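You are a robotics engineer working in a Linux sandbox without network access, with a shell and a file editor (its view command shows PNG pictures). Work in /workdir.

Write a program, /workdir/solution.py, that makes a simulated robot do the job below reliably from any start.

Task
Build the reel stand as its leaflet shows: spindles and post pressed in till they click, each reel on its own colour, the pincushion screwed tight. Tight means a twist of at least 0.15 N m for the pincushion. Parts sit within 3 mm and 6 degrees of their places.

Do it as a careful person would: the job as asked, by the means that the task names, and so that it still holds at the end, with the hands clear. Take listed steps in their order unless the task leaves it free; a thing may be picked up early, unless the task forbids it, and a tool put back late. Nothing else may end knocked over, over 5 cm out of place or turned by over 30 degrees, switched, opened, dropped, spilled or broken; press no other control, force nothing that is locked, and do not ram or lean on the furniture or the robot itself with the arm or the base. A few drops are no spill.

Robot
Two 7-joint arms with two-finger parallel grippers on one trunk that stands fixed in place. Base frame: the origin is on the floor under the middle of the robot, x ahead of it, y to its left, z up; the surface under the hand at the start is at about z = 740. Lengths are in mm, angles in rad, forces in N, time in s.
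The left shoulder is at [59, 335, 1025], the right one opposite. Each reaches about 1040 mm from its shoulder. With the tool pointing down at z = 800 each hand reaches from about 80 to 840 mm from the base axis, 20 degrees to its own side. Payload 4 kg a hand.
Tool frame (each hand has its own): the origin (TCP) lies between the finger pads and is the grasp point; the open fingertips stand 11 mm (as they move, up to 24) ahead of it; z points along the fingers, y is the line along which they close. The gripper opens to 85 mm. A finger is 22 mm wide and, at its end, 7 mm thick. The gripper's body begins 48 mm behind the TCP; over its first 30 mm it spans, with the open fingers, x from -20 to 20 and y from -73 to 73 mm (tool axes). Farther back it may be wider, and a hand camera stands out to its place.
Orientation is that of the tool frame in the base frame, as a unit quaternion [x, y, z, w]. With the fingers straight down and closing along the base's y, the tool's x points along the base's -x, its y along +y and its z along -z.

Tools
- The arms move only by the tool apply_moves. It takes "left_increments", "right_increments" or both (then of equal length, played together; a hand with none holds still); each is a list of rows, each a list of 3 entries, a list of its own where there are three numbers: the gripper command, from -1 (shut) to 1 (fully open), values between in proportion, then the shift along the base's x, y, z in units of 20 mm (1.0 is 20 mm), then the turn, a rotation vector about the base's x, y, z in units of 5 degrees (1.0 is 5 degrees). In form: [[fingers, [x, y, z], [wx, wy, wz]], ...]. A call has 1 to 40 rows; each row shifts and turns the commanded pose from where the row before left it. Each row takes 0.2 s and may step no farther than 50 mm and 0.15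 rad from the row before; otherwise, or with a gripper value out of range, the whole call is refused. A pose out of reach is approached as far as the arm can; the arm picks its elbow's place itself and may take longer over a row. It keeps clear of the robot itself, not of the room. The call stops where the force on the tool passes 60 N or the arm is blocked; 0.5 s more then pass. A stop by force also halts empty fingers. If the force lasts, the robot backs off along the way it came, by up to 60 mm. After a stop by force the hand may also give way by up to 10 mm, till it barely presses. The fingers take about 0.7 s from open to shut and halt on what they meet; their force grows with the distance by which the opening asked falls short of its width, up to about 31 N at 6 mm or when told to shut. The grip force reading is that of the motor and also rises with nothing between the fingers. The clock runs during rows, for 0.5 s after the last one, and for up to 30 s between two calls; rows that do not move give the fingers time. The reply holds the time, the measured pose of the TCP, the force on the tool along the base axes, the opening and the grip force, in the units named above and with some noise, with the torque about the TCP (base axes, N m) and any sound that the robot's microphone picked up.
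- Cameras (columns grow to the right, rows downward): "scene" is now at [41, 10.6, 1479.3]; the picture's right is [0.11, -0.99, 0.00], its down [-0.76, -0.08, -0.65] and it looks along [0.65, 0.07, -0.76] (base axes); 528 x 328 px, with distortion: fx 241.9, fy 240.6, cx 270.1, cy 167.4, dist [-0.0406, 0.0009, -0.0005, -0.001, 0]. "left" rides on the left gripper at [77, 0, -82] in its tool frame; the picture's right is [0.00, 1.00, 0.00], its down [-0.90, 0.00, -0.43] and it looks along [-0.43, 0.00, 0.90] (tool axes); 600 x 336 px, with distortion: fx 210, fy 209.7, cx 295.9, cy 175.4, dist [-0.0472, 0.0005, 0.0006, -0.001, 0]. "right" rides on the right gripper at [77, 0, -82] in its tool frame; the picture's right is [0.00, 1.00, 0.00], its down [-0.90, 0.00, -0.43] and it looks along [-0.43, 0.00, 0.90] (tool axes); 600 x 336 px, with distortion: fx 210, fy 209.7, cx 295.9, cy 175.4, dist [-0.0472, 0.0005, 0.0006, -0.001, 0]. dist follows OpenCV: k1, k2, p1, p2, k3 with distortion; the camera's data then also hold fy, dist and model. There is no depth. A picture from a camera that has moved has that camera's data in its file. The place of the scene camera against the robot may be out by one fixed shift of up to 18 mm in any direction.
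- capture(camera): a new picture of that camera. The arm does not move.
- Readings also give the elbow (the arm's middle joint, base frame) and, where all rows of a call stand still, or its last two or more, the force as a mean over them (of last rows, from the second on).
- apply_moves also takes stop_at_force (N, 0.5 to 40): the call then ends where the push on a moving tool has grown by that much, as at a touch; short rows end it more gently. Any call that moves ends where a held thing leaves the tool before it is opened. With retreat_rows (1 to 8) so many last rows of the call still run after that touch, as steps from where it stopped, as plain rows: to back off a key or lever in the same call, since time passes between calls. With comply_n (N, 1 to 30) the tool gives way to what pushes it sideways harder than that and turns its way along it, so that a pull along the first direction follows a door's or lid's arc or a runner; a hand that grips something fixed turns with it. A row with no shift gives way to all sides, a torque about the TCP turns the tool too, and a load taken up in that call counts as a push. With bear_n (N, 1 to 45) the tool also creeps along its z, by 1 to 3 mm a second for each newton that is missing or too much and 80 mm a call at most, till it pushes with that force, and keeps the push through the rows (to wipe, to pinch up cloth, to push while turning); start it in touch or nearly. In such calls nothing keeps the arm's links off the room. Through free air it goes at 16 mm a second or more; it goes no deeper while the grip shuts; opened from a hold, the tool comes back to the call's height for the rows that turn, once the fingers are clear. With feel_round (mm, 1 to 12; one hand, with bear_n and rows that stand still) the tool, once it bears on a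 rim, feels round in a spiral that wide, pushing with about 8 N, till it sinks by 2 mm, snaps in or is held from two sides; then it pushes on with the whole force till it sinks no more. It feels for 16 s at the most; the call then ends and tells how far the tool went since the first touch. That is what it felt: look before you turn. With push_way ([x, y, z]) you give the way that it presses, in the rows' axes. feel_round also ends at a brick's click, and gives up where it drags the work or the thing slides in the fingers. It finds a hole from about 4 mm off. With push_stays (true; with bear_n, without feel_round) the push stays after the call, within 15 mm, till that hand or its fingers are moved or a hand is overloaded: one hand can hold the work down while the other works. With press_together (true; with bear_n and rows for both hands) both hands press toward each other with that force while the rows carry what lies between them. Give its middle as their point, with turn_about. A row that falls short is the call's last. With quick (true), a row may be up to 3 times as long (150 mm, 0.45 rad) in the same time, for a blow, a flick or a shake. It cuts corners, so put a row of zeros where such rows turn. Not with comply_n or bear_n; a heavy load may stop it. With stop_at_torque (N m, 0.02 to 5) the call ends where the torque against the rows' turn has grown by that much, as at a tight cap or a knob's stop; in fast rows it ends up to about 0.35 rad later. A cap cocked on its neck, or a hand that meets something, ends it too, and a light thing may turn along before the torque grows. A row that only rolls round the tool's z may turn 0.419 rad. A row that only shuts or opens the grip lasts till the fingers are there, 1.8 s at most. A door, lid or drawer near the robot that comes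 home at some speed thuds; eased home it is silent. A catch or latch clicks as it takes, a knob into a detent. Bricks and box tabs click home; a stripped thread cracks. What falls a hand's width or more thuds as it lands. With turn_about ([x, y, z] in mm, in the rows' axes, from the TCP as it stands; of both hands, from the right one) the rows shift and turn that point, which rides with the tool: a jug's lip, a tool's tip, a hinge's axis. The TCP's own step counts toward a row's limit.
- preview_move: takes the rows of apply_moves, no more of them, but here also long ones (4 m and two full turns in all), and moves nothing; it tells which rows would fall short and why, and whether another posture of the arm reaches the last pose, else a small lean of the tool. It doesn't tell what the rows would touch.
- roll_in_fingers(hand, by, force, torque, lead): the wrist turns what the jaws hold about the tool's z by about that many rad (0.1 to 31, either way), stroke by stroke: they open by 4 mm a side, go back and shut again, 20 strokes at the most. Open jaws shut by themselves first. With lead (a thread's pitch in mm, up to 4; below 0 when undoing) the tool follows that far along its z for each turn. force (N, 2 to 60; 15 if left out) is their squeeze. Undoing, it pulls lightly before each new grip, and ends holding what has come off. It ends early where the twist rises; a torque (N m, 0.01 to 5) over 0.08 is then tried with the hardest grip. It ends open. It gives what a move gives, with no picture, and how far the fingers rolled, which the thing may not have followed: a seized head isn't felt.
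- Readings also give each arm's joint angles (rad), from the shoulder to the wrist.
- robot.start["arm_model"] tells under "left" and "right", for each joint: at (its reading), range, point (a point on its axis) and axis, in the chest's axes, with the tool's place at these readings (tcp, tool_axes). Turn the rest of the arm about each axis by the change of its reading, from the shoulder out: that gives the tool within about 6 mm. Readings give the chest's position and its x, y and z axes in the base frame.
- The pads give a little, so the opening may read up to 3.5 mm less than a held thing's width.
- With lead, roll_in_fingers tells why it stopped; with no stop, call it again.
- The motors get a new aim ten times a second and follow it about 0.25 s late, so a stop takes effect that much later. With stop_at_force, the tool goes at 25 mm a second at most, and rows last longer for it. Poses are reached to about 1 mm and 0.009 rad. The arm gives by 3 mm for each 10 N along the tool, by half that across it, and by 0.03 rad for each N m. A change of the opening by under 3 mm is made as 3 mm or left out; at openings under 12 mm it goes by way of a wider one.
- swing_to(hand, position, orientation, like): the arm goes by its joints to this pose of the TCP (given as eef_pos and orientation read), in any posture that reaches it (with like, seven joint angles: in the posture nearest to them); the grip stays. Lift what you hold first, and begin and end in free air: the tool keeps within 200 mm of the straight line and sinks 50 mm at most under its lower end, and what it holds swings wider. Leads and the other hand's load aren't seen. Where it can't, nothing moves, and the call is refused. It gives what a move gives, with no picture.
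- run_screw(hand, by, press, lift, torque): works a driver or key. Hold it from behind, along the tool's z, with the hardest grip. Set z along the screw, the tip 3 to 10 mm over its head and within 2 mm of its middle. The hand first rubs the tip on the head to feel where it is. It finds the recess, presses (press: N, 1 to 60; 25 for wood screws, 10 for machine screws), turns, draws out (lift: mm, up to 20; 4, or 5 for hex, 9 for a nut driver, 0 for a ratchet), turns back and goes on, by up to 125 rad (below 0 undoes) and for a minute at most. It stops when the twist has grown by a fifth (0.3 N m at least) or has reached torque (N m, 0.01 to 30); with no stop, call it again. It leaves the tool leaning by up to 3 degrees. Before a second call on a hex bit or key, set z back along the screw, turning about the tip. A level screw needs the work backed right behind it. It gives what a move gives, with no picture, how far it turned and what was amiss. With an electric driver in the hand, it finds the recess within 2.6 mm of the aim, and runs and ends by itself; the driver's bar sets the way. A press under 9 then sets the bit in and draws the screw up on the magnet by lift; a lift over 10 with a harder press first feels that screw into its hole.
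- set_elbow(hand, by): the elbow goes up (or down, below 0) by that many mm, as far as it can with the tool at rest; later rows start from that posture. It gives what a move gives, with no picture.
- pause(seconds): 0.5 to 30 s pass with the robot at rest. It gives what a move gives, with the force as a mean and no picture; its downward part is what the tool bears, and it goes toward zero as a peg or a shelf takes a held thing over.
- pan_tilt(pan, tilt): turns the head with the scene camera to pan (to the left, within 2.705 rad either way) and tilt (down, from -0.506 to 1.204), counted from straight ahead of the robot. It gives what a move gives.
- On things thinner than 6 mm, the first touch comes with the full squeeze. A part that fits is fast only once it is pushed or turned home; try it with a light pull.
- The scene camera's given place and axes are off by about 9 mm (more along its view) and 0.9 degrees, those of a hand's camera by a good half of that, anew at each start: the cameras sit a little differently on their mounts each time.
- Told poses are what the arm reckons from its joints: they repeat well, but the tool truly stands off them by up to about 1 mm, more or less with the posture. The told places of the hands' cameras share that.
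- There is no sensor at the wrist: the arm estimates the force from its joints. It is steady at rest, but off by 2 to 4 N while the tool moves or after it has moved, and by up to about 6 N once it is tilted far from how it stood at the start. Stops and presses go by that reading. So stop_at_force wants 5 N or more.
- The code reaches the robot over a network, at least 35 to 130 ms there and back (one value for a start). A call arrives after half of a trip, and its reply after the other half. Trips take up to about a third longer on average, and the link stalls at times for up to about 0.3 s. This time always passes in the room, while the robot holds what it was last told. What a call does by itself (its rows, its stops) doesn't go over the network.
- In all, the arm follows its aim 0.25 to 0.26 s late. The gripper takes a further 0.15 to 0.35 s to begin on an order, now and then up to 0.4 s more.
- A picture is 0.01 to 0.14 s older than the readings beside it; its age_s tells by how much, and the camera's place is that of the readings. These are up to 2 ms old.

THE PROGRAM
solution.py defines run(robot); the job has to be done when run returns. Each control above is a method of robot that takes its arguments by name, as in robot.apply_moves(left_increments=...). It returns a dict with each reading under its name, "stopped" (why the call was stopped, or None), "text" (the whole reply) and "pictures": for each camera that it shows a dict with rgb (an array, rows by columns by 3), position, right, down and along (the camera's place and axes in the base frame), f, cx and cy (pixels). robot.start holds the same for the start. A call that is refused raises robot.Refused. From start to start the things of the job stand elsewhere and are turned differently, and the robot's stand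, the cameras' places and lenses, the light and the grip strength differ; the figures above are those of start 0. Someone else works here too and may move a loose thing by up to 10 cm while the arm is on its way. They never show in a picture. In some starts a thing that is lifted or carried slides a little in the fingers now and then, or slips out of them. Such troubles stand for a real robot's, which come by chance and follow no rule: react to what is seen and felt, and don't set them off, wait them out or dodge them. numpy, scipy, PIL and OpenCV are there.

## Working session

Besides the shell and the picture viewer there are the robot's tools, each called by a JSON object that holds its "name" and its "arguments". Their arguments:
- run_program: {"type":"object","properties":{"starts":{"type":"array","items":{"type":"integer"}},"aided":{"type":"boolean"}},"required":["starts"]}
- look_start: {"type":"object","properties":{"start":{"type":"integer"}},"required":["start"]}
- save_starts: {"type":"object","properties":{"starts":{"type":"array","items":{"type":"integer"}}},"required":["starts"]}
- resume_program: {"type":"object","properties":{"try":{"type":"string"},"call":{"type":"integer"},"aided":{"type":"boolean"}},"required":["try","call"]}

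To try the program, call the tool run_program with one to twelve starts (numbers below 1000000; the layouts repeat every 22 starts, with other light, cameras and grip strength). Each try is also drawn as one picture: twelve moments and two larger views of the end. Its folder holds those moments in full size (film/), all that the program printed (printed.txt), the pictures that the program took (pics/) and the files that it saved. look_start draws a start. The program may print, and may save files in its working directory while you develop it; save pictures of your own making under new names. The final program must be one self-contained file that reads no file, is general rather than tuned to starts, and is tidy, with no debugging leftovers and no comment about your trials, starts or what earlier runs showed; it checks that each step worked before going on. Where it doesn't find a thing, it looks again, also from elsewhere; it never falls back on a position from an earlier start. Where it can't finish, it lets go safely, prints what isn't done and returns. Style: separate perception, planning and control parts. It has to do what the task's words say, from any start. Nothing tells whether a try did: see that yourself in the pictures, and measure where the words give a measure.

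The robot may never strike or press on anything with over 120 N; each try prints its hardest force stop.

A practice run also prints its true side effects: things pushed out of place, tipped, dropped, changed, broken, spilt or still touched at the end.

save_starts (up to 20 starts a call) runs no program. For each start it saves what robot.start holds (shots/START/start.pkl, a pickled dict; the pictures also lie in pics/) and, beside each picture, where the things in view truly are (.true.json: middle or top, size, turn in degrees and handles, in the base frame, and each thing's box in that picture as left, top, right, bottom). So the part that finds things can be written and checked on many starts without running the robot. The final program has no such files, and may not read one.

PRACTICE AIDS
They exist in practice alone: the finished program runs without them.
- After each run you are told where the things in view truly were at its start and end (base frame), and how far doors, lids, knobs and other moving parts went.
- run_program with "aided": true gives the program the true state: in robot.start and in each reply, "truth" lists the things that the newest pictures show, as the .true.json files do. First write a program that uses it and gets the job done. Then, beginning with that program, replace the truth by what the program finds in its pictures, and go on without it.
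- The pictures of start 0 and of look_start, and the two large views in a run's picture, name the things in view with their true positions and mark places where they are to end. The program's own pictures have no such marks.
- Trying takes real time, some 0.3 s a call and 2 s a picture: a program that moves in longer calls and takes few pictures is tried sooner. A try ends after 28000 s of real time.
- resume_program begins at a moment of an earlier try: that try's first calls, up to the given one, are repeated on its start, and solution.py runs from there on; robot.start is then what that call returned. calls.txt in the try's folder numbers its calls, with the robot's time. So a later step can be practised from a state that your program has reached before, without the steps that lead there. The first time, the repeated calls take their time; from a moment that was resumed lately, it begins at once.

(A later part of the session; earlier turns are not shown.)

View /workdir/v/a.png

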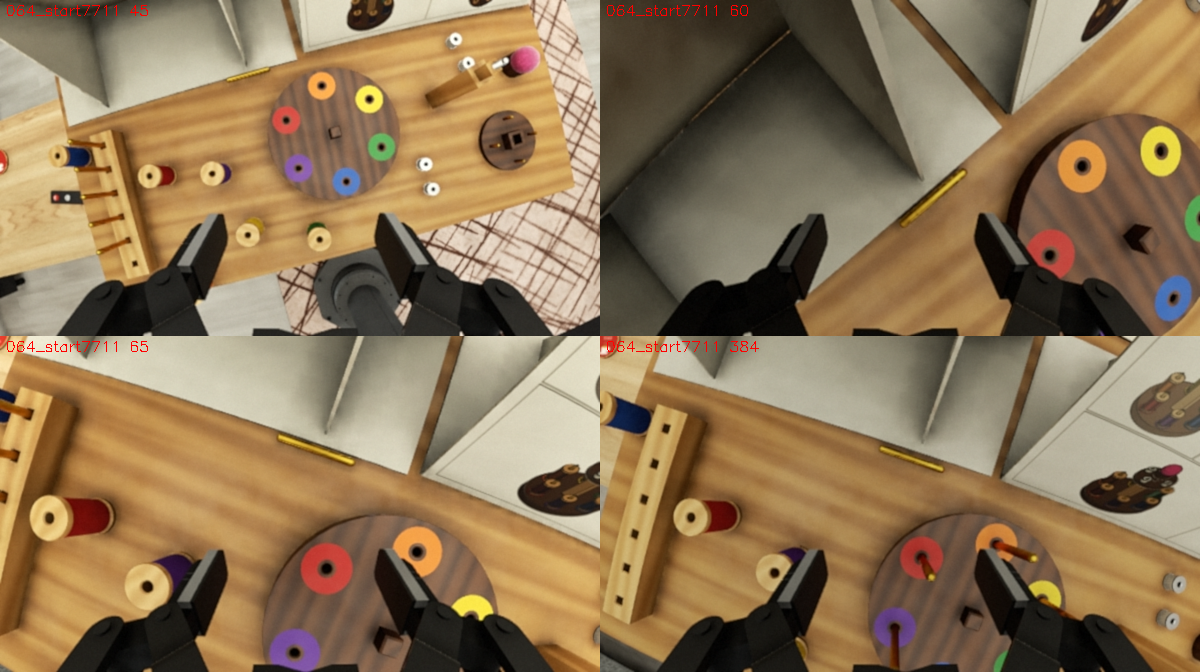

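```bash
cd /workdir && ls && wc -l src/*.py && cat build.sh && cat src/a_model.py
```

```text
build.sh
cal0_left.npy
cal0_right.npy
cal1.py
calobs.pkl
dev.py
drops.py
e1.py
e2.py
e3.py
e4.py
e5.py
e6.py
ed.py
explore.py
lg.py
lt.py
m2.py
m3.py
mont.py
mounts.pkl
o1.txt
o2.txt
peek.py
pics
rec.py
replay.py
resume.py
runs
shots
show.py
solution.py
src
src_v1
src_v2
src_v3
src_v4
src_v5
src_v6
start0
strips.npy
sv
sv.py
sv2.py
sv3.py
t1.py
t10.py
t11.py
t12.py
t13.py
t14.py
t15.py
t16.py
t17.py
t18.py
t19.py
t2.py
t20.py
t21.py
t22.py
t23.py
t24.py
t25.py
t26.py
t27.py
t28.py
t29.py
t3.py
t30.py
t31.py
t32.py
t33.py
t34.py
t35.py
t36.py
t37.py
t38.py
t39.py
t4.py
t40.py
t41.py
t42.py
t43.py
t44.py
t45.py
t46.py
t47.py
t48.py
t49.py
t5.py
t50.py
t51.py
t52.py
t53.py
t54.py
t55.py
t56.py
t57.py
t58.py
t59.py
t6.py
t60.py
t61.py
t62.py
t63.py
t64.py
t65.py
t66.py
t67.py
t68.py
t69.py
t7.py
t70.py
t71.py
t72.py
t73.py
t74.py
t75.py
t76.py
t77.py
t78.py
t79.py
t8.py
t80.py
t81.py
t82.py
t83.py
t84.py
t85.py
t86.py
t87.py
t88.py
t89.py
t9.py
t90.py
tt.py
tw.py
v
vis.py
x1.py
x10.py
x11.py
x12.py
x13.py
x14.py
x15.py
x16.py
x2.py
x3.py
x4.py
x5.py
x6.py
x7.py
x8.py
x9.py
xn.py
xq.py
   257 src/a_model.py
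   268 src/b_view.py
   179 src/c_find.py
   431 src/d_parts.py
   232 src/e_plan.py
   119 src/e_up.py
   189 src/f_arm.py
   586 src/g_job.py
  2261 total
#!/bin/bash
# build.sh [final|bare] [extra.py]
cd /workdir; cat src/[a-z]_*.py > solution.py
if [ "$1" = final ]; then sed -i '/# DEBUG$/d' solution.py; elif [ "$1" != bare ]; then [ -n "$1" ] && cat $1 >> solution.py; cat rec.py >> solution.py; fi
python -c "import solution" && wc -l solution.py
"""Builds the reel stand: spindles, reels, post, bobbin disc, bobbins, pincushion.

Lengths are in mm and angles in degrees unless a name says otherwise. The file has four parts:
the shapes of things and hands, perception, planning and control.
"""
from collections import Counter
from contextlib import suppress
from copy import copy
from dataclasses import dataclass, field, replace
from functools import cache, cached_property, partial, reduce
from itertools import product
from operator import itemgetter

import cv2
import numpy as np
from scipy import ndimage
from scipy.optimize import least_squares, linear_sum_assignment
from scipy.spatial.transform import Rotation

# ======================================================================================
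# Shapes
# ======================================================================================

UP = np.array([0.0, 0.0, 1.0])
TABLE_Z = 740.0
BASE_TOP = 22.0
TENON_TOP = 37.0
HOLE_FLOOR = 8.5
HOLE_CIRCLE = 78.0
PIN_CIRCLE = 38.0
RACK_TOP = 26.0
RACK_FLOOR = 6.0
RACK_PITCH = 40.0
SPINDLE_LENGTH = 75.0
REEL_HEIGHT = 46.0
FLANGE = 4.0
POST_SHOULDER = 95.0
POST_NECK = 115.0
POST_HEIGHT = 129.0
DISC_PLATE = 8.0
DISC_HEIGHT = 23.5
BOBBIN_HEIGHT = 11.5
CUSHION_RIM = 25.0
CUSHION_HEIGHT = 41.0
CUSHION_SEAT = 118.3
THREAD_LENGTH = 7.5
THREAD_LEAD = 1.25


def heading(angle):
    """Level unit vector(s) at that angle from the x axis."""
    angle = np.radians(angle)
    return np.stack([np.cos(angle), np.sin(angle), np.zeros_like(angle)], -1)


def turn(angle):
    return Rotation.from_euler("z", angle, degrees=True)


def tipping(axis):
    """The shortest turn that brings the vertical onto an axis."""
    normal = np.cross(UP, axis)
    sine = np.linalg.norm(normal)
    return Rotation.from_rotvec(normal / (sine + 1e-12) * np.arctan2(sine, axis[2]))


def wrap(angle, period=360.0):
    return (angle + period / 2) % period - period / 2


@dataclass(frozen=True)
class Pose:
    pos: np.ndarray
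    rot: Rotation = field(default_factory=Rotation.identity)

    def __call__(self, points):
        return np.asarray(points, float) @ self.rot.as_matrix().T + self.pos

    def __mul__(self, other):
        return Pose(self(other.pos), self.rot * other.rot)

    def inv(self):
        return Pose(-self.rot.inv().apply(self.pos), self.rot.inv())

    def shifted(self, by):
        return Pose(self.pos + by, self.rot)

    def turned(self, rot, about):
        return Pose(about + rot.apply(self.pos - about), rot * self.rot)

    @property
    def yaw(self):
        x_axis = self.rot.apply([1, 0, 0])
        return np.degrees(np.arctan2(x_axis[1], x_axis[0]))

    @property
    def tilt(self):
        return np.degrees(np.arccos(np.clip(self.rot.apply(UP)[2], -1, 1)))


def upright(pos, yaw=0.0):
    return Pose(np.array(pos, float), turn(yaw))


def still_point(start, end, height):
    """The point at that height about which a thing has turned from one pose to another."""
    change = end * start.inv()
    rows = change.rot.as_matrix()[:2]
    return np.r_[np.linalg.solve(np.eye(2) - rows[:, :2], rows[:, 2] * height + change.pos[:2]), height]


@dataclass(frozen=True)
class Solid:
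    """An upright cylinder (one half width) or box (two) in a thing's own frame."""
    half: tuple
    low: float
    high: float
    at: tuple = (0.0, 0.0)

    def distance(self, points):
        flat = np.abs(points[..., :2] - self.at)
        if len(self.half) == 1:
            flat = np.linalg.norm(flat, axis=-1, keepdims=True)
        height = np.maximum(self.low - points[..., 2:], points[..., 2:] - self.high)
        out = np.concatenate([flat - self.half, height], -1)
        return np.linalg.norm(np.maximum(out, 0), axis=-1) + np.minimum(out.max(-1), 0)

    def cuts(self, points, eye):
        """Which lines of sight from the points to an eye pass through the solid."""
        middle = np.array([*self.at, (self.low + self.high) / 2])
        half = np.array([self.half[0], self.half[-1], (self.high - self.low) / 2]) - 0.15
        start, sight = points - middle, eye - points + 1e-9
        ends = np.stack([(-half - start) / sight, (half - start) / sight])
        enter = np.maximum(ends.min(0).max(-1), 1.5 / np.linalg.norm(sight, axis=-1))
        leave = np.minimum(ends.max(0).min(-1), 1)
        if len(self.half) == 2:
            return enter < leave
        start, sight = start[:, :2], sight[:, :2]
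        closest = np.clip(-(start * sight).sum(1) / (sight * sight).sum(1), enter, leave)
        return (enter < leave) & (np.linalg.norm(start + closest[:, None] * sight, axis=1) < half[0])


PINS = PIN_CIRCLE * heading(np.arange(4) * 90.0)
HOLES = HOLE_CIRCLE * heading(np.arange(6) * 60.0)
SOLIDS = {
    "base": [Solid((105,), 0, BASE_TOP), Solid((8, 8), BASE_TOP, TENON_TOP)],
    "rack": [Solid((122, 20), 0, RACK_TOP)],
    "spindle": [Solid((4,), 1, SPINDLE_LENGTH - 4), Solid((0.5,), 0, SPINDLE_LENGTH)],
    "reel": [Solid((18,), 0, FLANGE), Solid((16.5,), FLANGE, REEL_HEIGHT - FLANGE),
             Solid((18,), REEL_HEIGHT - FLANGE, REEL_HEIGHT)],
    "post": [Solid((14, 14), 0, POST_SHOULDER), Solid((8, 8), POST_SHOULDER, POST_NECK - 1.5),
             Solid((3.8,), POST_NECK - 1.5, POST_HEIGHT)],
    "disc": [Solid((52,), 0, DISC_PLATE), Solid((14, 14), DISC_PLATE, DISC_HEIGHT)]
            + [Solid((2.5,), DISC_PLATE, DISC_HEIGHT, tuple(pin[:2])) for pin in PINS],
    "bobbin": [Solid((10.5,), 0, BOBBIN_HEIGHT)],
    "cushion": [Solid((22,), 0, CUSHION_RIM), Solid((18,), CUSHION_RIM, 34),
                Solid((12,), 34, CUSHION_HEIGHT)],
}


@dataclass(eq=False)
class Thing:
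    """A part; the origin of its pose is the middle of its foot. A reel knows its ring's number."""
    kind: str
    pose: Pose
    ring: int = -1

    def distance(self, points):
        local = self.pose.inv()(points)
        return np.min([solid.distance(local) for solid in SOLIDS[self.kind]], 0)

    def hides(self, points, eye):
        inverse = self.pose.inv()
        points, eye = inverse(points), inverse(eye)
        return np.any([solid.cuts(points, eye) for solid in SOLIDS[self.kind]], 0)

    @property
    def height(self):
        return max(solid.high for solid in SOLIDS[self.kind])

    @property
    def radius(self):
        return np.linalg.norm(SOLIDS[self.kind][0].half)

    @property
    def lies(self):
        return self.pose.tilt > 45

    @property
    def propped(self):
        return self.lies and abs(self.pose.tilt - 90) > 10

    @property
    def middle(self):
        return self.pose(self.height / 2 * UP)

    @property
    def top(self):
        return self.middle + self.radius * UP if self.lies else self.pose(self.height * UP)

    @property
    def end_for_end(self):
        """Its pose with foot and top swapped."""
        return self.pose * Pose(self.height * UP, Rotation.from_quat([1, 0, 0, 0]))


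def lying(kind, place, yaw, lean=0.0):
    """A thing on its side, with its middle over a place and its top toward yaw, raised by lean."""
    thing = Thing(kind, Pose(place, turn(yaw) * Rotation.from_euler("y", 90 - lean, degrees=True)))
    height = SOLIDS[kind][0].half[0] + abs(thing.middle - place)[2]
    thing.pose = thing.pose.shifted(place - thing.middle + height * UP)
    return thing


PAD_MIDDLE = np.array([0.0, 0.0, 5.5])
CAMERA_PLACE = np.array([77.0, 0.0, -82.0])
CAMERA_AXIS = np.array([-0.43, 0.0, 0.9])


def finger_advance(opening):
    """How far the fingers stand ahead of their fully open place."""
    return min(13.3, np.sqrt(57.15 ** 2 - (opening / 2 - 4.9) ** 2) - 43.05)


def fingertips(opening):
    """The two corners of the pads' front edge, seen along the line on which they close."""
    return np.array([[x, 0, 11 + finger_advance(opening)] for x in (-11, 11)])


def block(front, back, steps):
    """Points filling a block between two faces (half width in x, least y, most y, z)."""
    u, v, w = np.meshgrid(np.linspace(-1, 1, steps[0]), np.linspace(0, 1, steps[1]),
                          np.linspace(0, 1, steps[2]))
    half, y0, y1, z = (np.outer(1 - w.ravel(), front) + np.outer(w.ravel(), back)).T
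    return np.stack([u.ravel() * half, y0 + v.ravel() * (y1 - y0), z], -1)


def finger_blocks(opening):
    """The links of both fingers as clouds of points in the tool frame."""
    y, z = opening / 2, finger_advance(opening)
    links = [block((11, y, y + 7.5, z + 11), (11, y, y + 7.5, z - 27), (5, 2, 7)),
             block((8, y + 7, y + 13, z + 1), (8, y + 7, y + 15, z - 22), (3, 2, 4)),
             block((14, y + 1, y + 16, z - 26), (14, y + 1, y + 32, z - 42), (4, 4, 3)),
             block((20, y + 1, y + 14, z - 30), (20, 7, 22, -80), (5, 3, 7)),
             block((14, y + 14, y + 32, z - 36), (14, 48, 72, -85), (4, 3, 6))]
    return [link * [1, side, 1] for link in links for side in (1, -1)]


@cache
def hand_points(opening):
    """Fingers, palm, wrist and camera as one cloud of points in the tool frame."""
    palm = block((20, -40, 40, -50), (38, -45, 45, -90), (5, 7, 4))
    wrist = block((42, -42, 42, -90), (50, -50, 50, -320), (5, 5, 10))
    camera = block((18, -25, 25, -72), (18, -25, 25, -110), (3, 4, 3)) + [80, 0, 0]
    return np.vstack(finger_blocks(opening) + [palm, wrist, camera])
```

```bash
cd /workdir && cat src/e_plan.py src/e_up.py
```

```text
# ======================================================================================
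# Planning
# ======================================================================================

PITCHES = (15, 20, 25, 30, 35, 40, 45)


class Trouble(Exception):
    """A step can't be planned, or didn't go as planned."""


@dataclass(eq=False)
class Slot:
    """A place on the stand for a kind of thing, given relative to the part in another slot.

    Once filled it knows its part, the side of the arm that brought it, and whether it is home.
    """
    kind: str
    carrier: "Slot"
    offset: np.ndarray
    ring: int = -1
    part: Thing = None
    side: str = None
    home: bool = False

    @property
    def seat(self):
        return upright(self.carrier.part.pose(self.offset), self.carrier.part.pose.yaw)


def list_slots(base):
    """The places on the stand in the leaflet's order; within a step, the farthest first."""
    def far_first(points):
        return np.argsort(-base.pose(points)[:, 0])

    ground = Slot("base", None, np.zeros(3), part=base)
    spindles = [Slot("spindle", ground, HOLES[k] + HOLE_FLOOR * UP, k) for k in far_first(HOLES)]
    reels = [Slot("reel", slot, (BASE_TOP - HOLE_FLOOR) * UP, slot.ring) for slot in spindles]
    post = Slot("post", ground, BASE_TOP * UP)
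    disc = Slot("disc", post, POST_SHOULDER * UP)
    bobbins = [Slot("bobbin", disc, PINS[k] + DISC_PLATE * UP) for k in far_first(PINS)]
    return spindles + reels + [post, disc] + bobbins + [Slot("cushion", post, CUSHION_SEAT * UP)]


def choose(loose, slot, attempt):
    """The thing to take for a slot: one that stands in the seat's way, else another at each new attempt."""
    fitting = [thing for thing in loose if thing.kind == slot.kind and not thing.lies
               and (slot.kind != "reel" or thing.ring == slot.ring)]
    if not fitting:
        raise Trouble(f"no {slot.kind} stands in sight")
    fitting = [thing for thing in fitting if thing.distance(slot.seat(5 * UP)) < thing.radius] or fitting
    return sorted(fitting, key=lambda thing: thing.pose.pos[0])[attempt % len(fitting)]


@dataclass(frozen=True)
class Grip:
    """How a kind of thing is taken: width, room for each finger and the best lean of the hand.

    The thing's axis crosses the pads at depth along the tool, and their lowest corner stays
    at one of the heights above the thing's foot.
    """
    width: float
    room: float
    pitch: float
    depth: float
    heights: tuple

    @property
    def opening(self):
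        return self.width + 2 * self.room


GRIPS = {
    "spindle": Grip(8, 9, 25, 5.5, (26,)),
    "reel": Grip(36, 6, 22, 7, (12, 28)),
    "post": Grip(28, 9, 20, 5.5, (56,)),
    "disc": Grip(28, 5, 20, 22, (DISC_PLATE + 2,)),
    "bobbin": Grip(21, 5, 15, 22, (2,)),
    "cushion": Grip(44, 5, 20, 16, (5,)),
}


def hand_turn(yaw, pitch):
    """The hand leaning by pitch toward yaw, with its camera on the upper side."""
    return turn(yaw) * Rotation.from_euler("y", -pitch, degrees=True) * Rotation.from_quat([1, 0, 0, 0])


def nominal_hold(kind, pitch, height):
    """The pose in the tool frame of a thing that is gripped as planned."""
    rot = hand_turn(0, pitch)
    crossing = rot.apply([0, 0, GRIPS[kind].depth])
    corner = rot.apply([-11, 0, 24])
    return Pose(np.array([-crossing[0], 0, height - corner[2]]), rot).inv()


def centred_hold(tool, pose, pads):
    """The pose in the tool frame of a thing once the fingers have shut on it, pads mm up its axis."""
    local = tool.inv() * pose
    axis = local.rot.apply(UP)
    rot = hand_turn(0, np.degrees(np.arctan2(axis[0], -axis[2]))).inv()
    return Pose(local(pads * UP) * [1, 0, 1] - rot.apply(pads * UP), rot)


@dataclass(frozen=True)
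class Reach:
    """What an arm can reach, by the distance of its wrist from its shoulder."""
    shoulder: np.ndarray
    span: float
    hand: float

    def margin(self, tool):
        away = np.linalg.norm(tool([0, 0, -self.hand]) - self.shoulder)
        return min(self.span - 15 - away, away - 255)

    def bearing(self, place):
        return np.degrees(np.arctan2(place[1] - self.shoulder[1], place[0] - self.shoulder[0]))

    def crossing(self, place):
        """A cost for reaching over to the other arm's side."""
        return max(0, -place[1] * np.sign(self.shoulder[1])) / 60

    def aloft(self, rot):
        """The tool's pose at a turn of the hand, with the wrist high up where it can turn freely."""
        return Pose(self.shoulder + [420, 0, 260] + rot.apply([0, 0, self.hand]), rot)


def is_askew(tool):
    """Whether the hand leans far, or with its camera on the lower side."""
    camera_rise, _, rise = tool.rot.as_matrix()[2]
    return camera_rise < -0.1 or rise > -0.67


def clearance(tool, opening, things, table):
    """The least gap between the hand and the things or the cards; the table it may touch."""
    points = tool(hand_points(opening))
    near = [thing for thing in things if np.linalg.norm(thing.pose.pos[:2] - tool.pos[:2]) < 400]
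    return min(table.gap_to_cards(points).min(), points[:, 2].min() - TABLE_Z + 12,
               *(thing.distance(points).min() for thing in near))


def awkwardness(reach, tools, opening, things, table, lift):
    """A cost for poses of the tool that grows near the end of the arm's reach and near things.

    The hand has to reach lift mm higher too.
    """
    margin = min(reach.margin(tool.shifted(up * UP)) for tool in tools for up in (0, lift))
    if margin <= 0:
        return np.inf
    gap = min(clearance(tool, opening, things, table) for tool in tools)
    return (max(0, 30 - margin) / 20) ** 2 + (max(0, 7 - gap) / 1.5) ** 2


def best_stance(reach, kind, pose, hold, things, table, lift, sweep=0):
    """The cost and yaw of the best way to stand over a thing at pose, holding it as hold.

    The hand has to turn by sweep either way from there.
    """
    bearing = reach.bearing(pose.pos)
    if kind in SYMMETRY:
        offsets = wrap(pose.yaw - bearing + np.arange(4) * 90.0)
    else:
        offsets = np.arange(-100, 101, 10.0)
    best = np.inf, bearing
    for offset in sorted(offsets[abs(offsets) < 105], key=abs):
        cost = (offset / 45) ** 2
        if cost >= best[0]:
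            break
        tools = [upright(pose.pos, bearing + offset + way) * hold.inv() for way in {-sweep, sweep}]
        cost += awkwardness(reach, tools, GRIPS[kind].opening, things, table, lift)
        if cost < best[0]:
            best = cost, bearing + offset
    return best


@dataclass(frozen=True)
class Transfer:
    """Which arm takes a thing, how it holds it, and the thing's yaw to the hand when taken."""
    cost: float
    side: str
    hold: Pose
    yaw: float


def plan_transfer(reaches, thing, seat, things, table, sweep):
    """The best way to bring a thing to its seat with one lean of the hand, or None."""
    grip, others = GRIPS[thing.kind], [other for other in things if other is not thing]
    plans = []
    for (side, reach), pitch, height in product(reaches.items(), PITCHES, grip.heights):
        hold = nominal_hold(thing.kind, pitch, height)
        take, yaw = best_stance(reach, thing.kind, thing.pose, hold, others, table, 140)
        if np.isfinite(take):
            put, _ = best_stance(reach, thing.kind, seat, hold, others, table, 90, sweep)
            bother = reach.crossing(thing.pose.pos) + ((pitch - grip.pitch) / 8) ** 2 + 2 * (height > grip.heights[0])
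            plans.append(Transfer(take + put + bother, side, hold, yaw))
    return min((plan for plan in plans if np.isfinite(plan.cost)), key=lambda p: p.cost, default=None)


def screwing_stance(reach, cushion, things, table, sweep):
    """The hold and middle yaw with which the hand, as upright as it can be, turns the cushion."""
    others = [other for other in things if other is not cushion]
    stances = []
    for pitch in PITCHES:
        hold = nominal_hold("cushion", pitch, GRIPS["cushion"].heights[0])
        cost, yaw = best_stance(reach, "cushion", cushion.pose, hold, others, table, 60, sweep)
        stances.append((cost + (pitch / 15) ** 2, hold, yaw))
    return min(stances, key=lambda stance: stance[0])[1:]


def pressing_pose(reach, top):
    """The tool's pose, as upright as the arm reaches, with its shut fingertips on a point."""
    for pitch in range(0, 31, 5):
        rot = hand_turn(reach.bearing(top), pitch)
        tool = Pose(top + rot.apply([pitch / 8, 0, -24]), rot)
        if reach.margin(tool.shifted(20 * UP)) > 0:
            break
    return tool


def safe_height(start, goal, hang, things):
    """The tool's height at which all that hangs from it passes over the things on the way."""
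    way = np.linspace(start[:2], goal[:2], 12)
    tops = [thing.top[2] for thing in things
            if np.linalg.norm(way - thing.pose.pos[:2], axis=1).min() < thing.radius + 110]
    return max(tops + [TABLE_Z + 20]) + 16 + hang


def viewpoint(target, yaw, pitch, distance):
    """The tool's pose at which its camera looks at a target from that far."""
    rot = hand_turn(yaw, pitch)
    return Pose(target - rot.apply(CAMERA_PLACE + distance * CAMERA_AXIS + [15, 0, 0]), rot)


# ======================================================================================
# Planning: a thing that has fallen over
# ======================================================================================

# How the hand may lean from a lying thing's axis, and how far from its foot the pads may begin.
LEANS_AND_HEIGHTS = {
    "spindle": ((75, 66, -38), (32, 42, 52)),
    "reel": ((66, 60, -36), (9,)),
    "post": ((72, 62, -36), (30, 55)),
    "bobbin": ((66, 60, -36), (2,)),
    "cushion": ((60, -36), (3,)),
}
CRAMPED = 22  # the cost from which on the hand is likely to brush against something


@dataclass(frozen=True)
class Righting:
    """Which arm takes a lying thing, the tool's pose in its frame, its width there and where it goes."""
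    cost: float
    side: str
    start: Pose
    grasp: Pose
    width: float
    goal: Pose

    @property
    def opening(self):
        return min(85, self.width + 12)


def lying_grasps(thing):
    """Ways to take a lying thing: the tool's pose in its frame, its width, whether it can stand then, a cost.

    To stand it up the fingers close across it, leaning toward its foot. Steeper grasps, and
    those by its two ends, only serve to move it to a better place. So do all grasps of a propped
    thing, which reach farther under it since its height is less sure. Its own x points down.
    """
    leans, heights = LEANS_AND_HEIGHTS[thing.kind]
    width, below = GRIPS[thing.kind].width, min(SOLIDS[thing.kind][0].half[0] - 0.5 + 6 * thing.propped, 12)
    for lean, height in product(leans + (90, 110, 125), heights):
        rot, stands = hand_turn(0 if lean > 0 else 180, lean), lean < 90 and not thing.propped
        tips = rot.apply(fingertips(width))
        tool = Pose(np.array([below - tips[:, 0].max(), 0, height - tips[:, 2].min()]), rot)
        yield tool, width, stands, 8 * (not stands) + 2 * (lean < 0)
    for lean, yaw in product((0, 15, 30, 40, 50), (90, -90)) if thing.kind in ("spindle", "reel", "bobbin") else ():
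        rot = lying(thing.kind, UP, 0).pose.rot.inv() * hand_turn(yaw, lean)
        low, high = rot.apply(fingertips(thing.height))
        share = 0.4 * below / max(low[0] - high[0], 0.8 * below) if lean < 35 else 0
        under = low + [0, share, 0] * (high - low)
        yield Pose([below, 0, thing.height / 2] - under, rot), thing.height, False, 9 + lean / below / 2


def free_spots(reach, things, table):
    """A few roomy places on the table near an arm."""
    spots = plane(np.arange(table.low[0] + 50, 740, 15), np.arange(table.low[1] + 50, table.high[1] - 50, 15),
                  TABLE_Z).reshape(-1, 3)
    room = np.min([thing.distance(spots + 5 * UP) for thing in things], 0)
    worth, chosen = np.minimum(room, 70) - abs(spots[:, 1] - reach.shoulder[1]) / 10, []
    for _ in range(5):
        chosen.append(spots[worth.argmax()])
        worth[np.linalg.norm(spots - chosen[-1], axis=1) < 60] = -np.inf
    return chosen


def resting_poses(kind, stands, reach, things, table):
    """Where a thing may be set down, each with a cost: a standing spindle in the rack, all else on the table."""
    if kind == "spindle" and stands:
        spots = [seat.pos for rack in things if rack.kind == "rack" for seat in rack_seats(rack)
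                 if all(thing.distance(seat(40 * UP)) > 5 for thing in things)]
    else:
        spots = free_spots(reach, things, table)
    for spot, offset in product(spots, (-20, 20, -50, 50, -85, 85)):
        yaw = reach.bearing(spot) + offset
        rest = Thing(kind, upright(spot, yaw)) if stands else lying(kind, spot, yaw + 180)
        axis = rest.pose(np.outer(np.linspace(0, rest.height, 7), UP))
        if stands or min(thing.distance(axis).min() for thing in things) > rest.radius + 5:
            yield rest.pose, (offset / 60) ** 2


def plan_righting(reaches, thing, things, table):
    """The ways to stand a lying thing up or to lay it where that is easier, the best first.

    Of ways that differ only in where the fingers take it, the best alone is kept.
    """
    others, plans = [other for other in things if other is not thing], []
    starts = [thing.pose] + [thing.end_for_end] * (thing.kind in ("reel", "bobbin"))
    off_floor = 6 * UP * (thing.pose.pos[2] - thing.radius > TABLE_Z + 5)
    rests = {(side, stands): list(resting_poses(thing.kind, stands, reach, others, table))
             for side, reach in reaches.items() for stands in (True, False)}

    def cost(reach, tool, width):
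        backward = max(0, -tool.rot.apply(UP) @ heading(reach.bearing(tool.pos)))
        return (backward / 0.15) ** 2 + reach.crossing(tool.pos) / 2 \
            + awkwardness(reach, [tool], min(85, width + 12), others, table, 80)

    for (side, reach), start in product(reaches.items(), starts):
        for grasp, width, stands, bother in lying_grasps(thing):
            take = cost(reach, (start * grasp).shifted(off_floor), width)
            if take < 30:
                put, goal = min(((cost(reach, goal * grasp, width) + askance, goal)
                                 for goal, askance in rests[side, stands]), key=itemgetter(0), default=(np.inf, None))
                if put < 30:
                    plans.append(Righting(take + put + bother, side, start, grasp, width, goal))
    unlike = {}
    for plan in sorted(plans, key=lambda plan: plan.cost):
        unlike.setdefault((plan.side, *(plan.start * plan.grasp).rot.as_matrix().round(1).ravel()), plan)
    return list(unlike.values())


def find_hindrance(reaches, thing, loose, things, table):
    """The standing thing but for which a lying one could be taken with ease, or None."""
    standing = [other for other in loose if not other.lies and other.kind != "spindle"]
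    for other in sorted(standing, key=lambda other: other.distance(thing.middle))[:3]:
        plans = plan_righting(reaches, thing, [each for each in things if each is not other], table)
        if plans and plans[0].cost < CRAMPED - 2:
            return other
    return None
```

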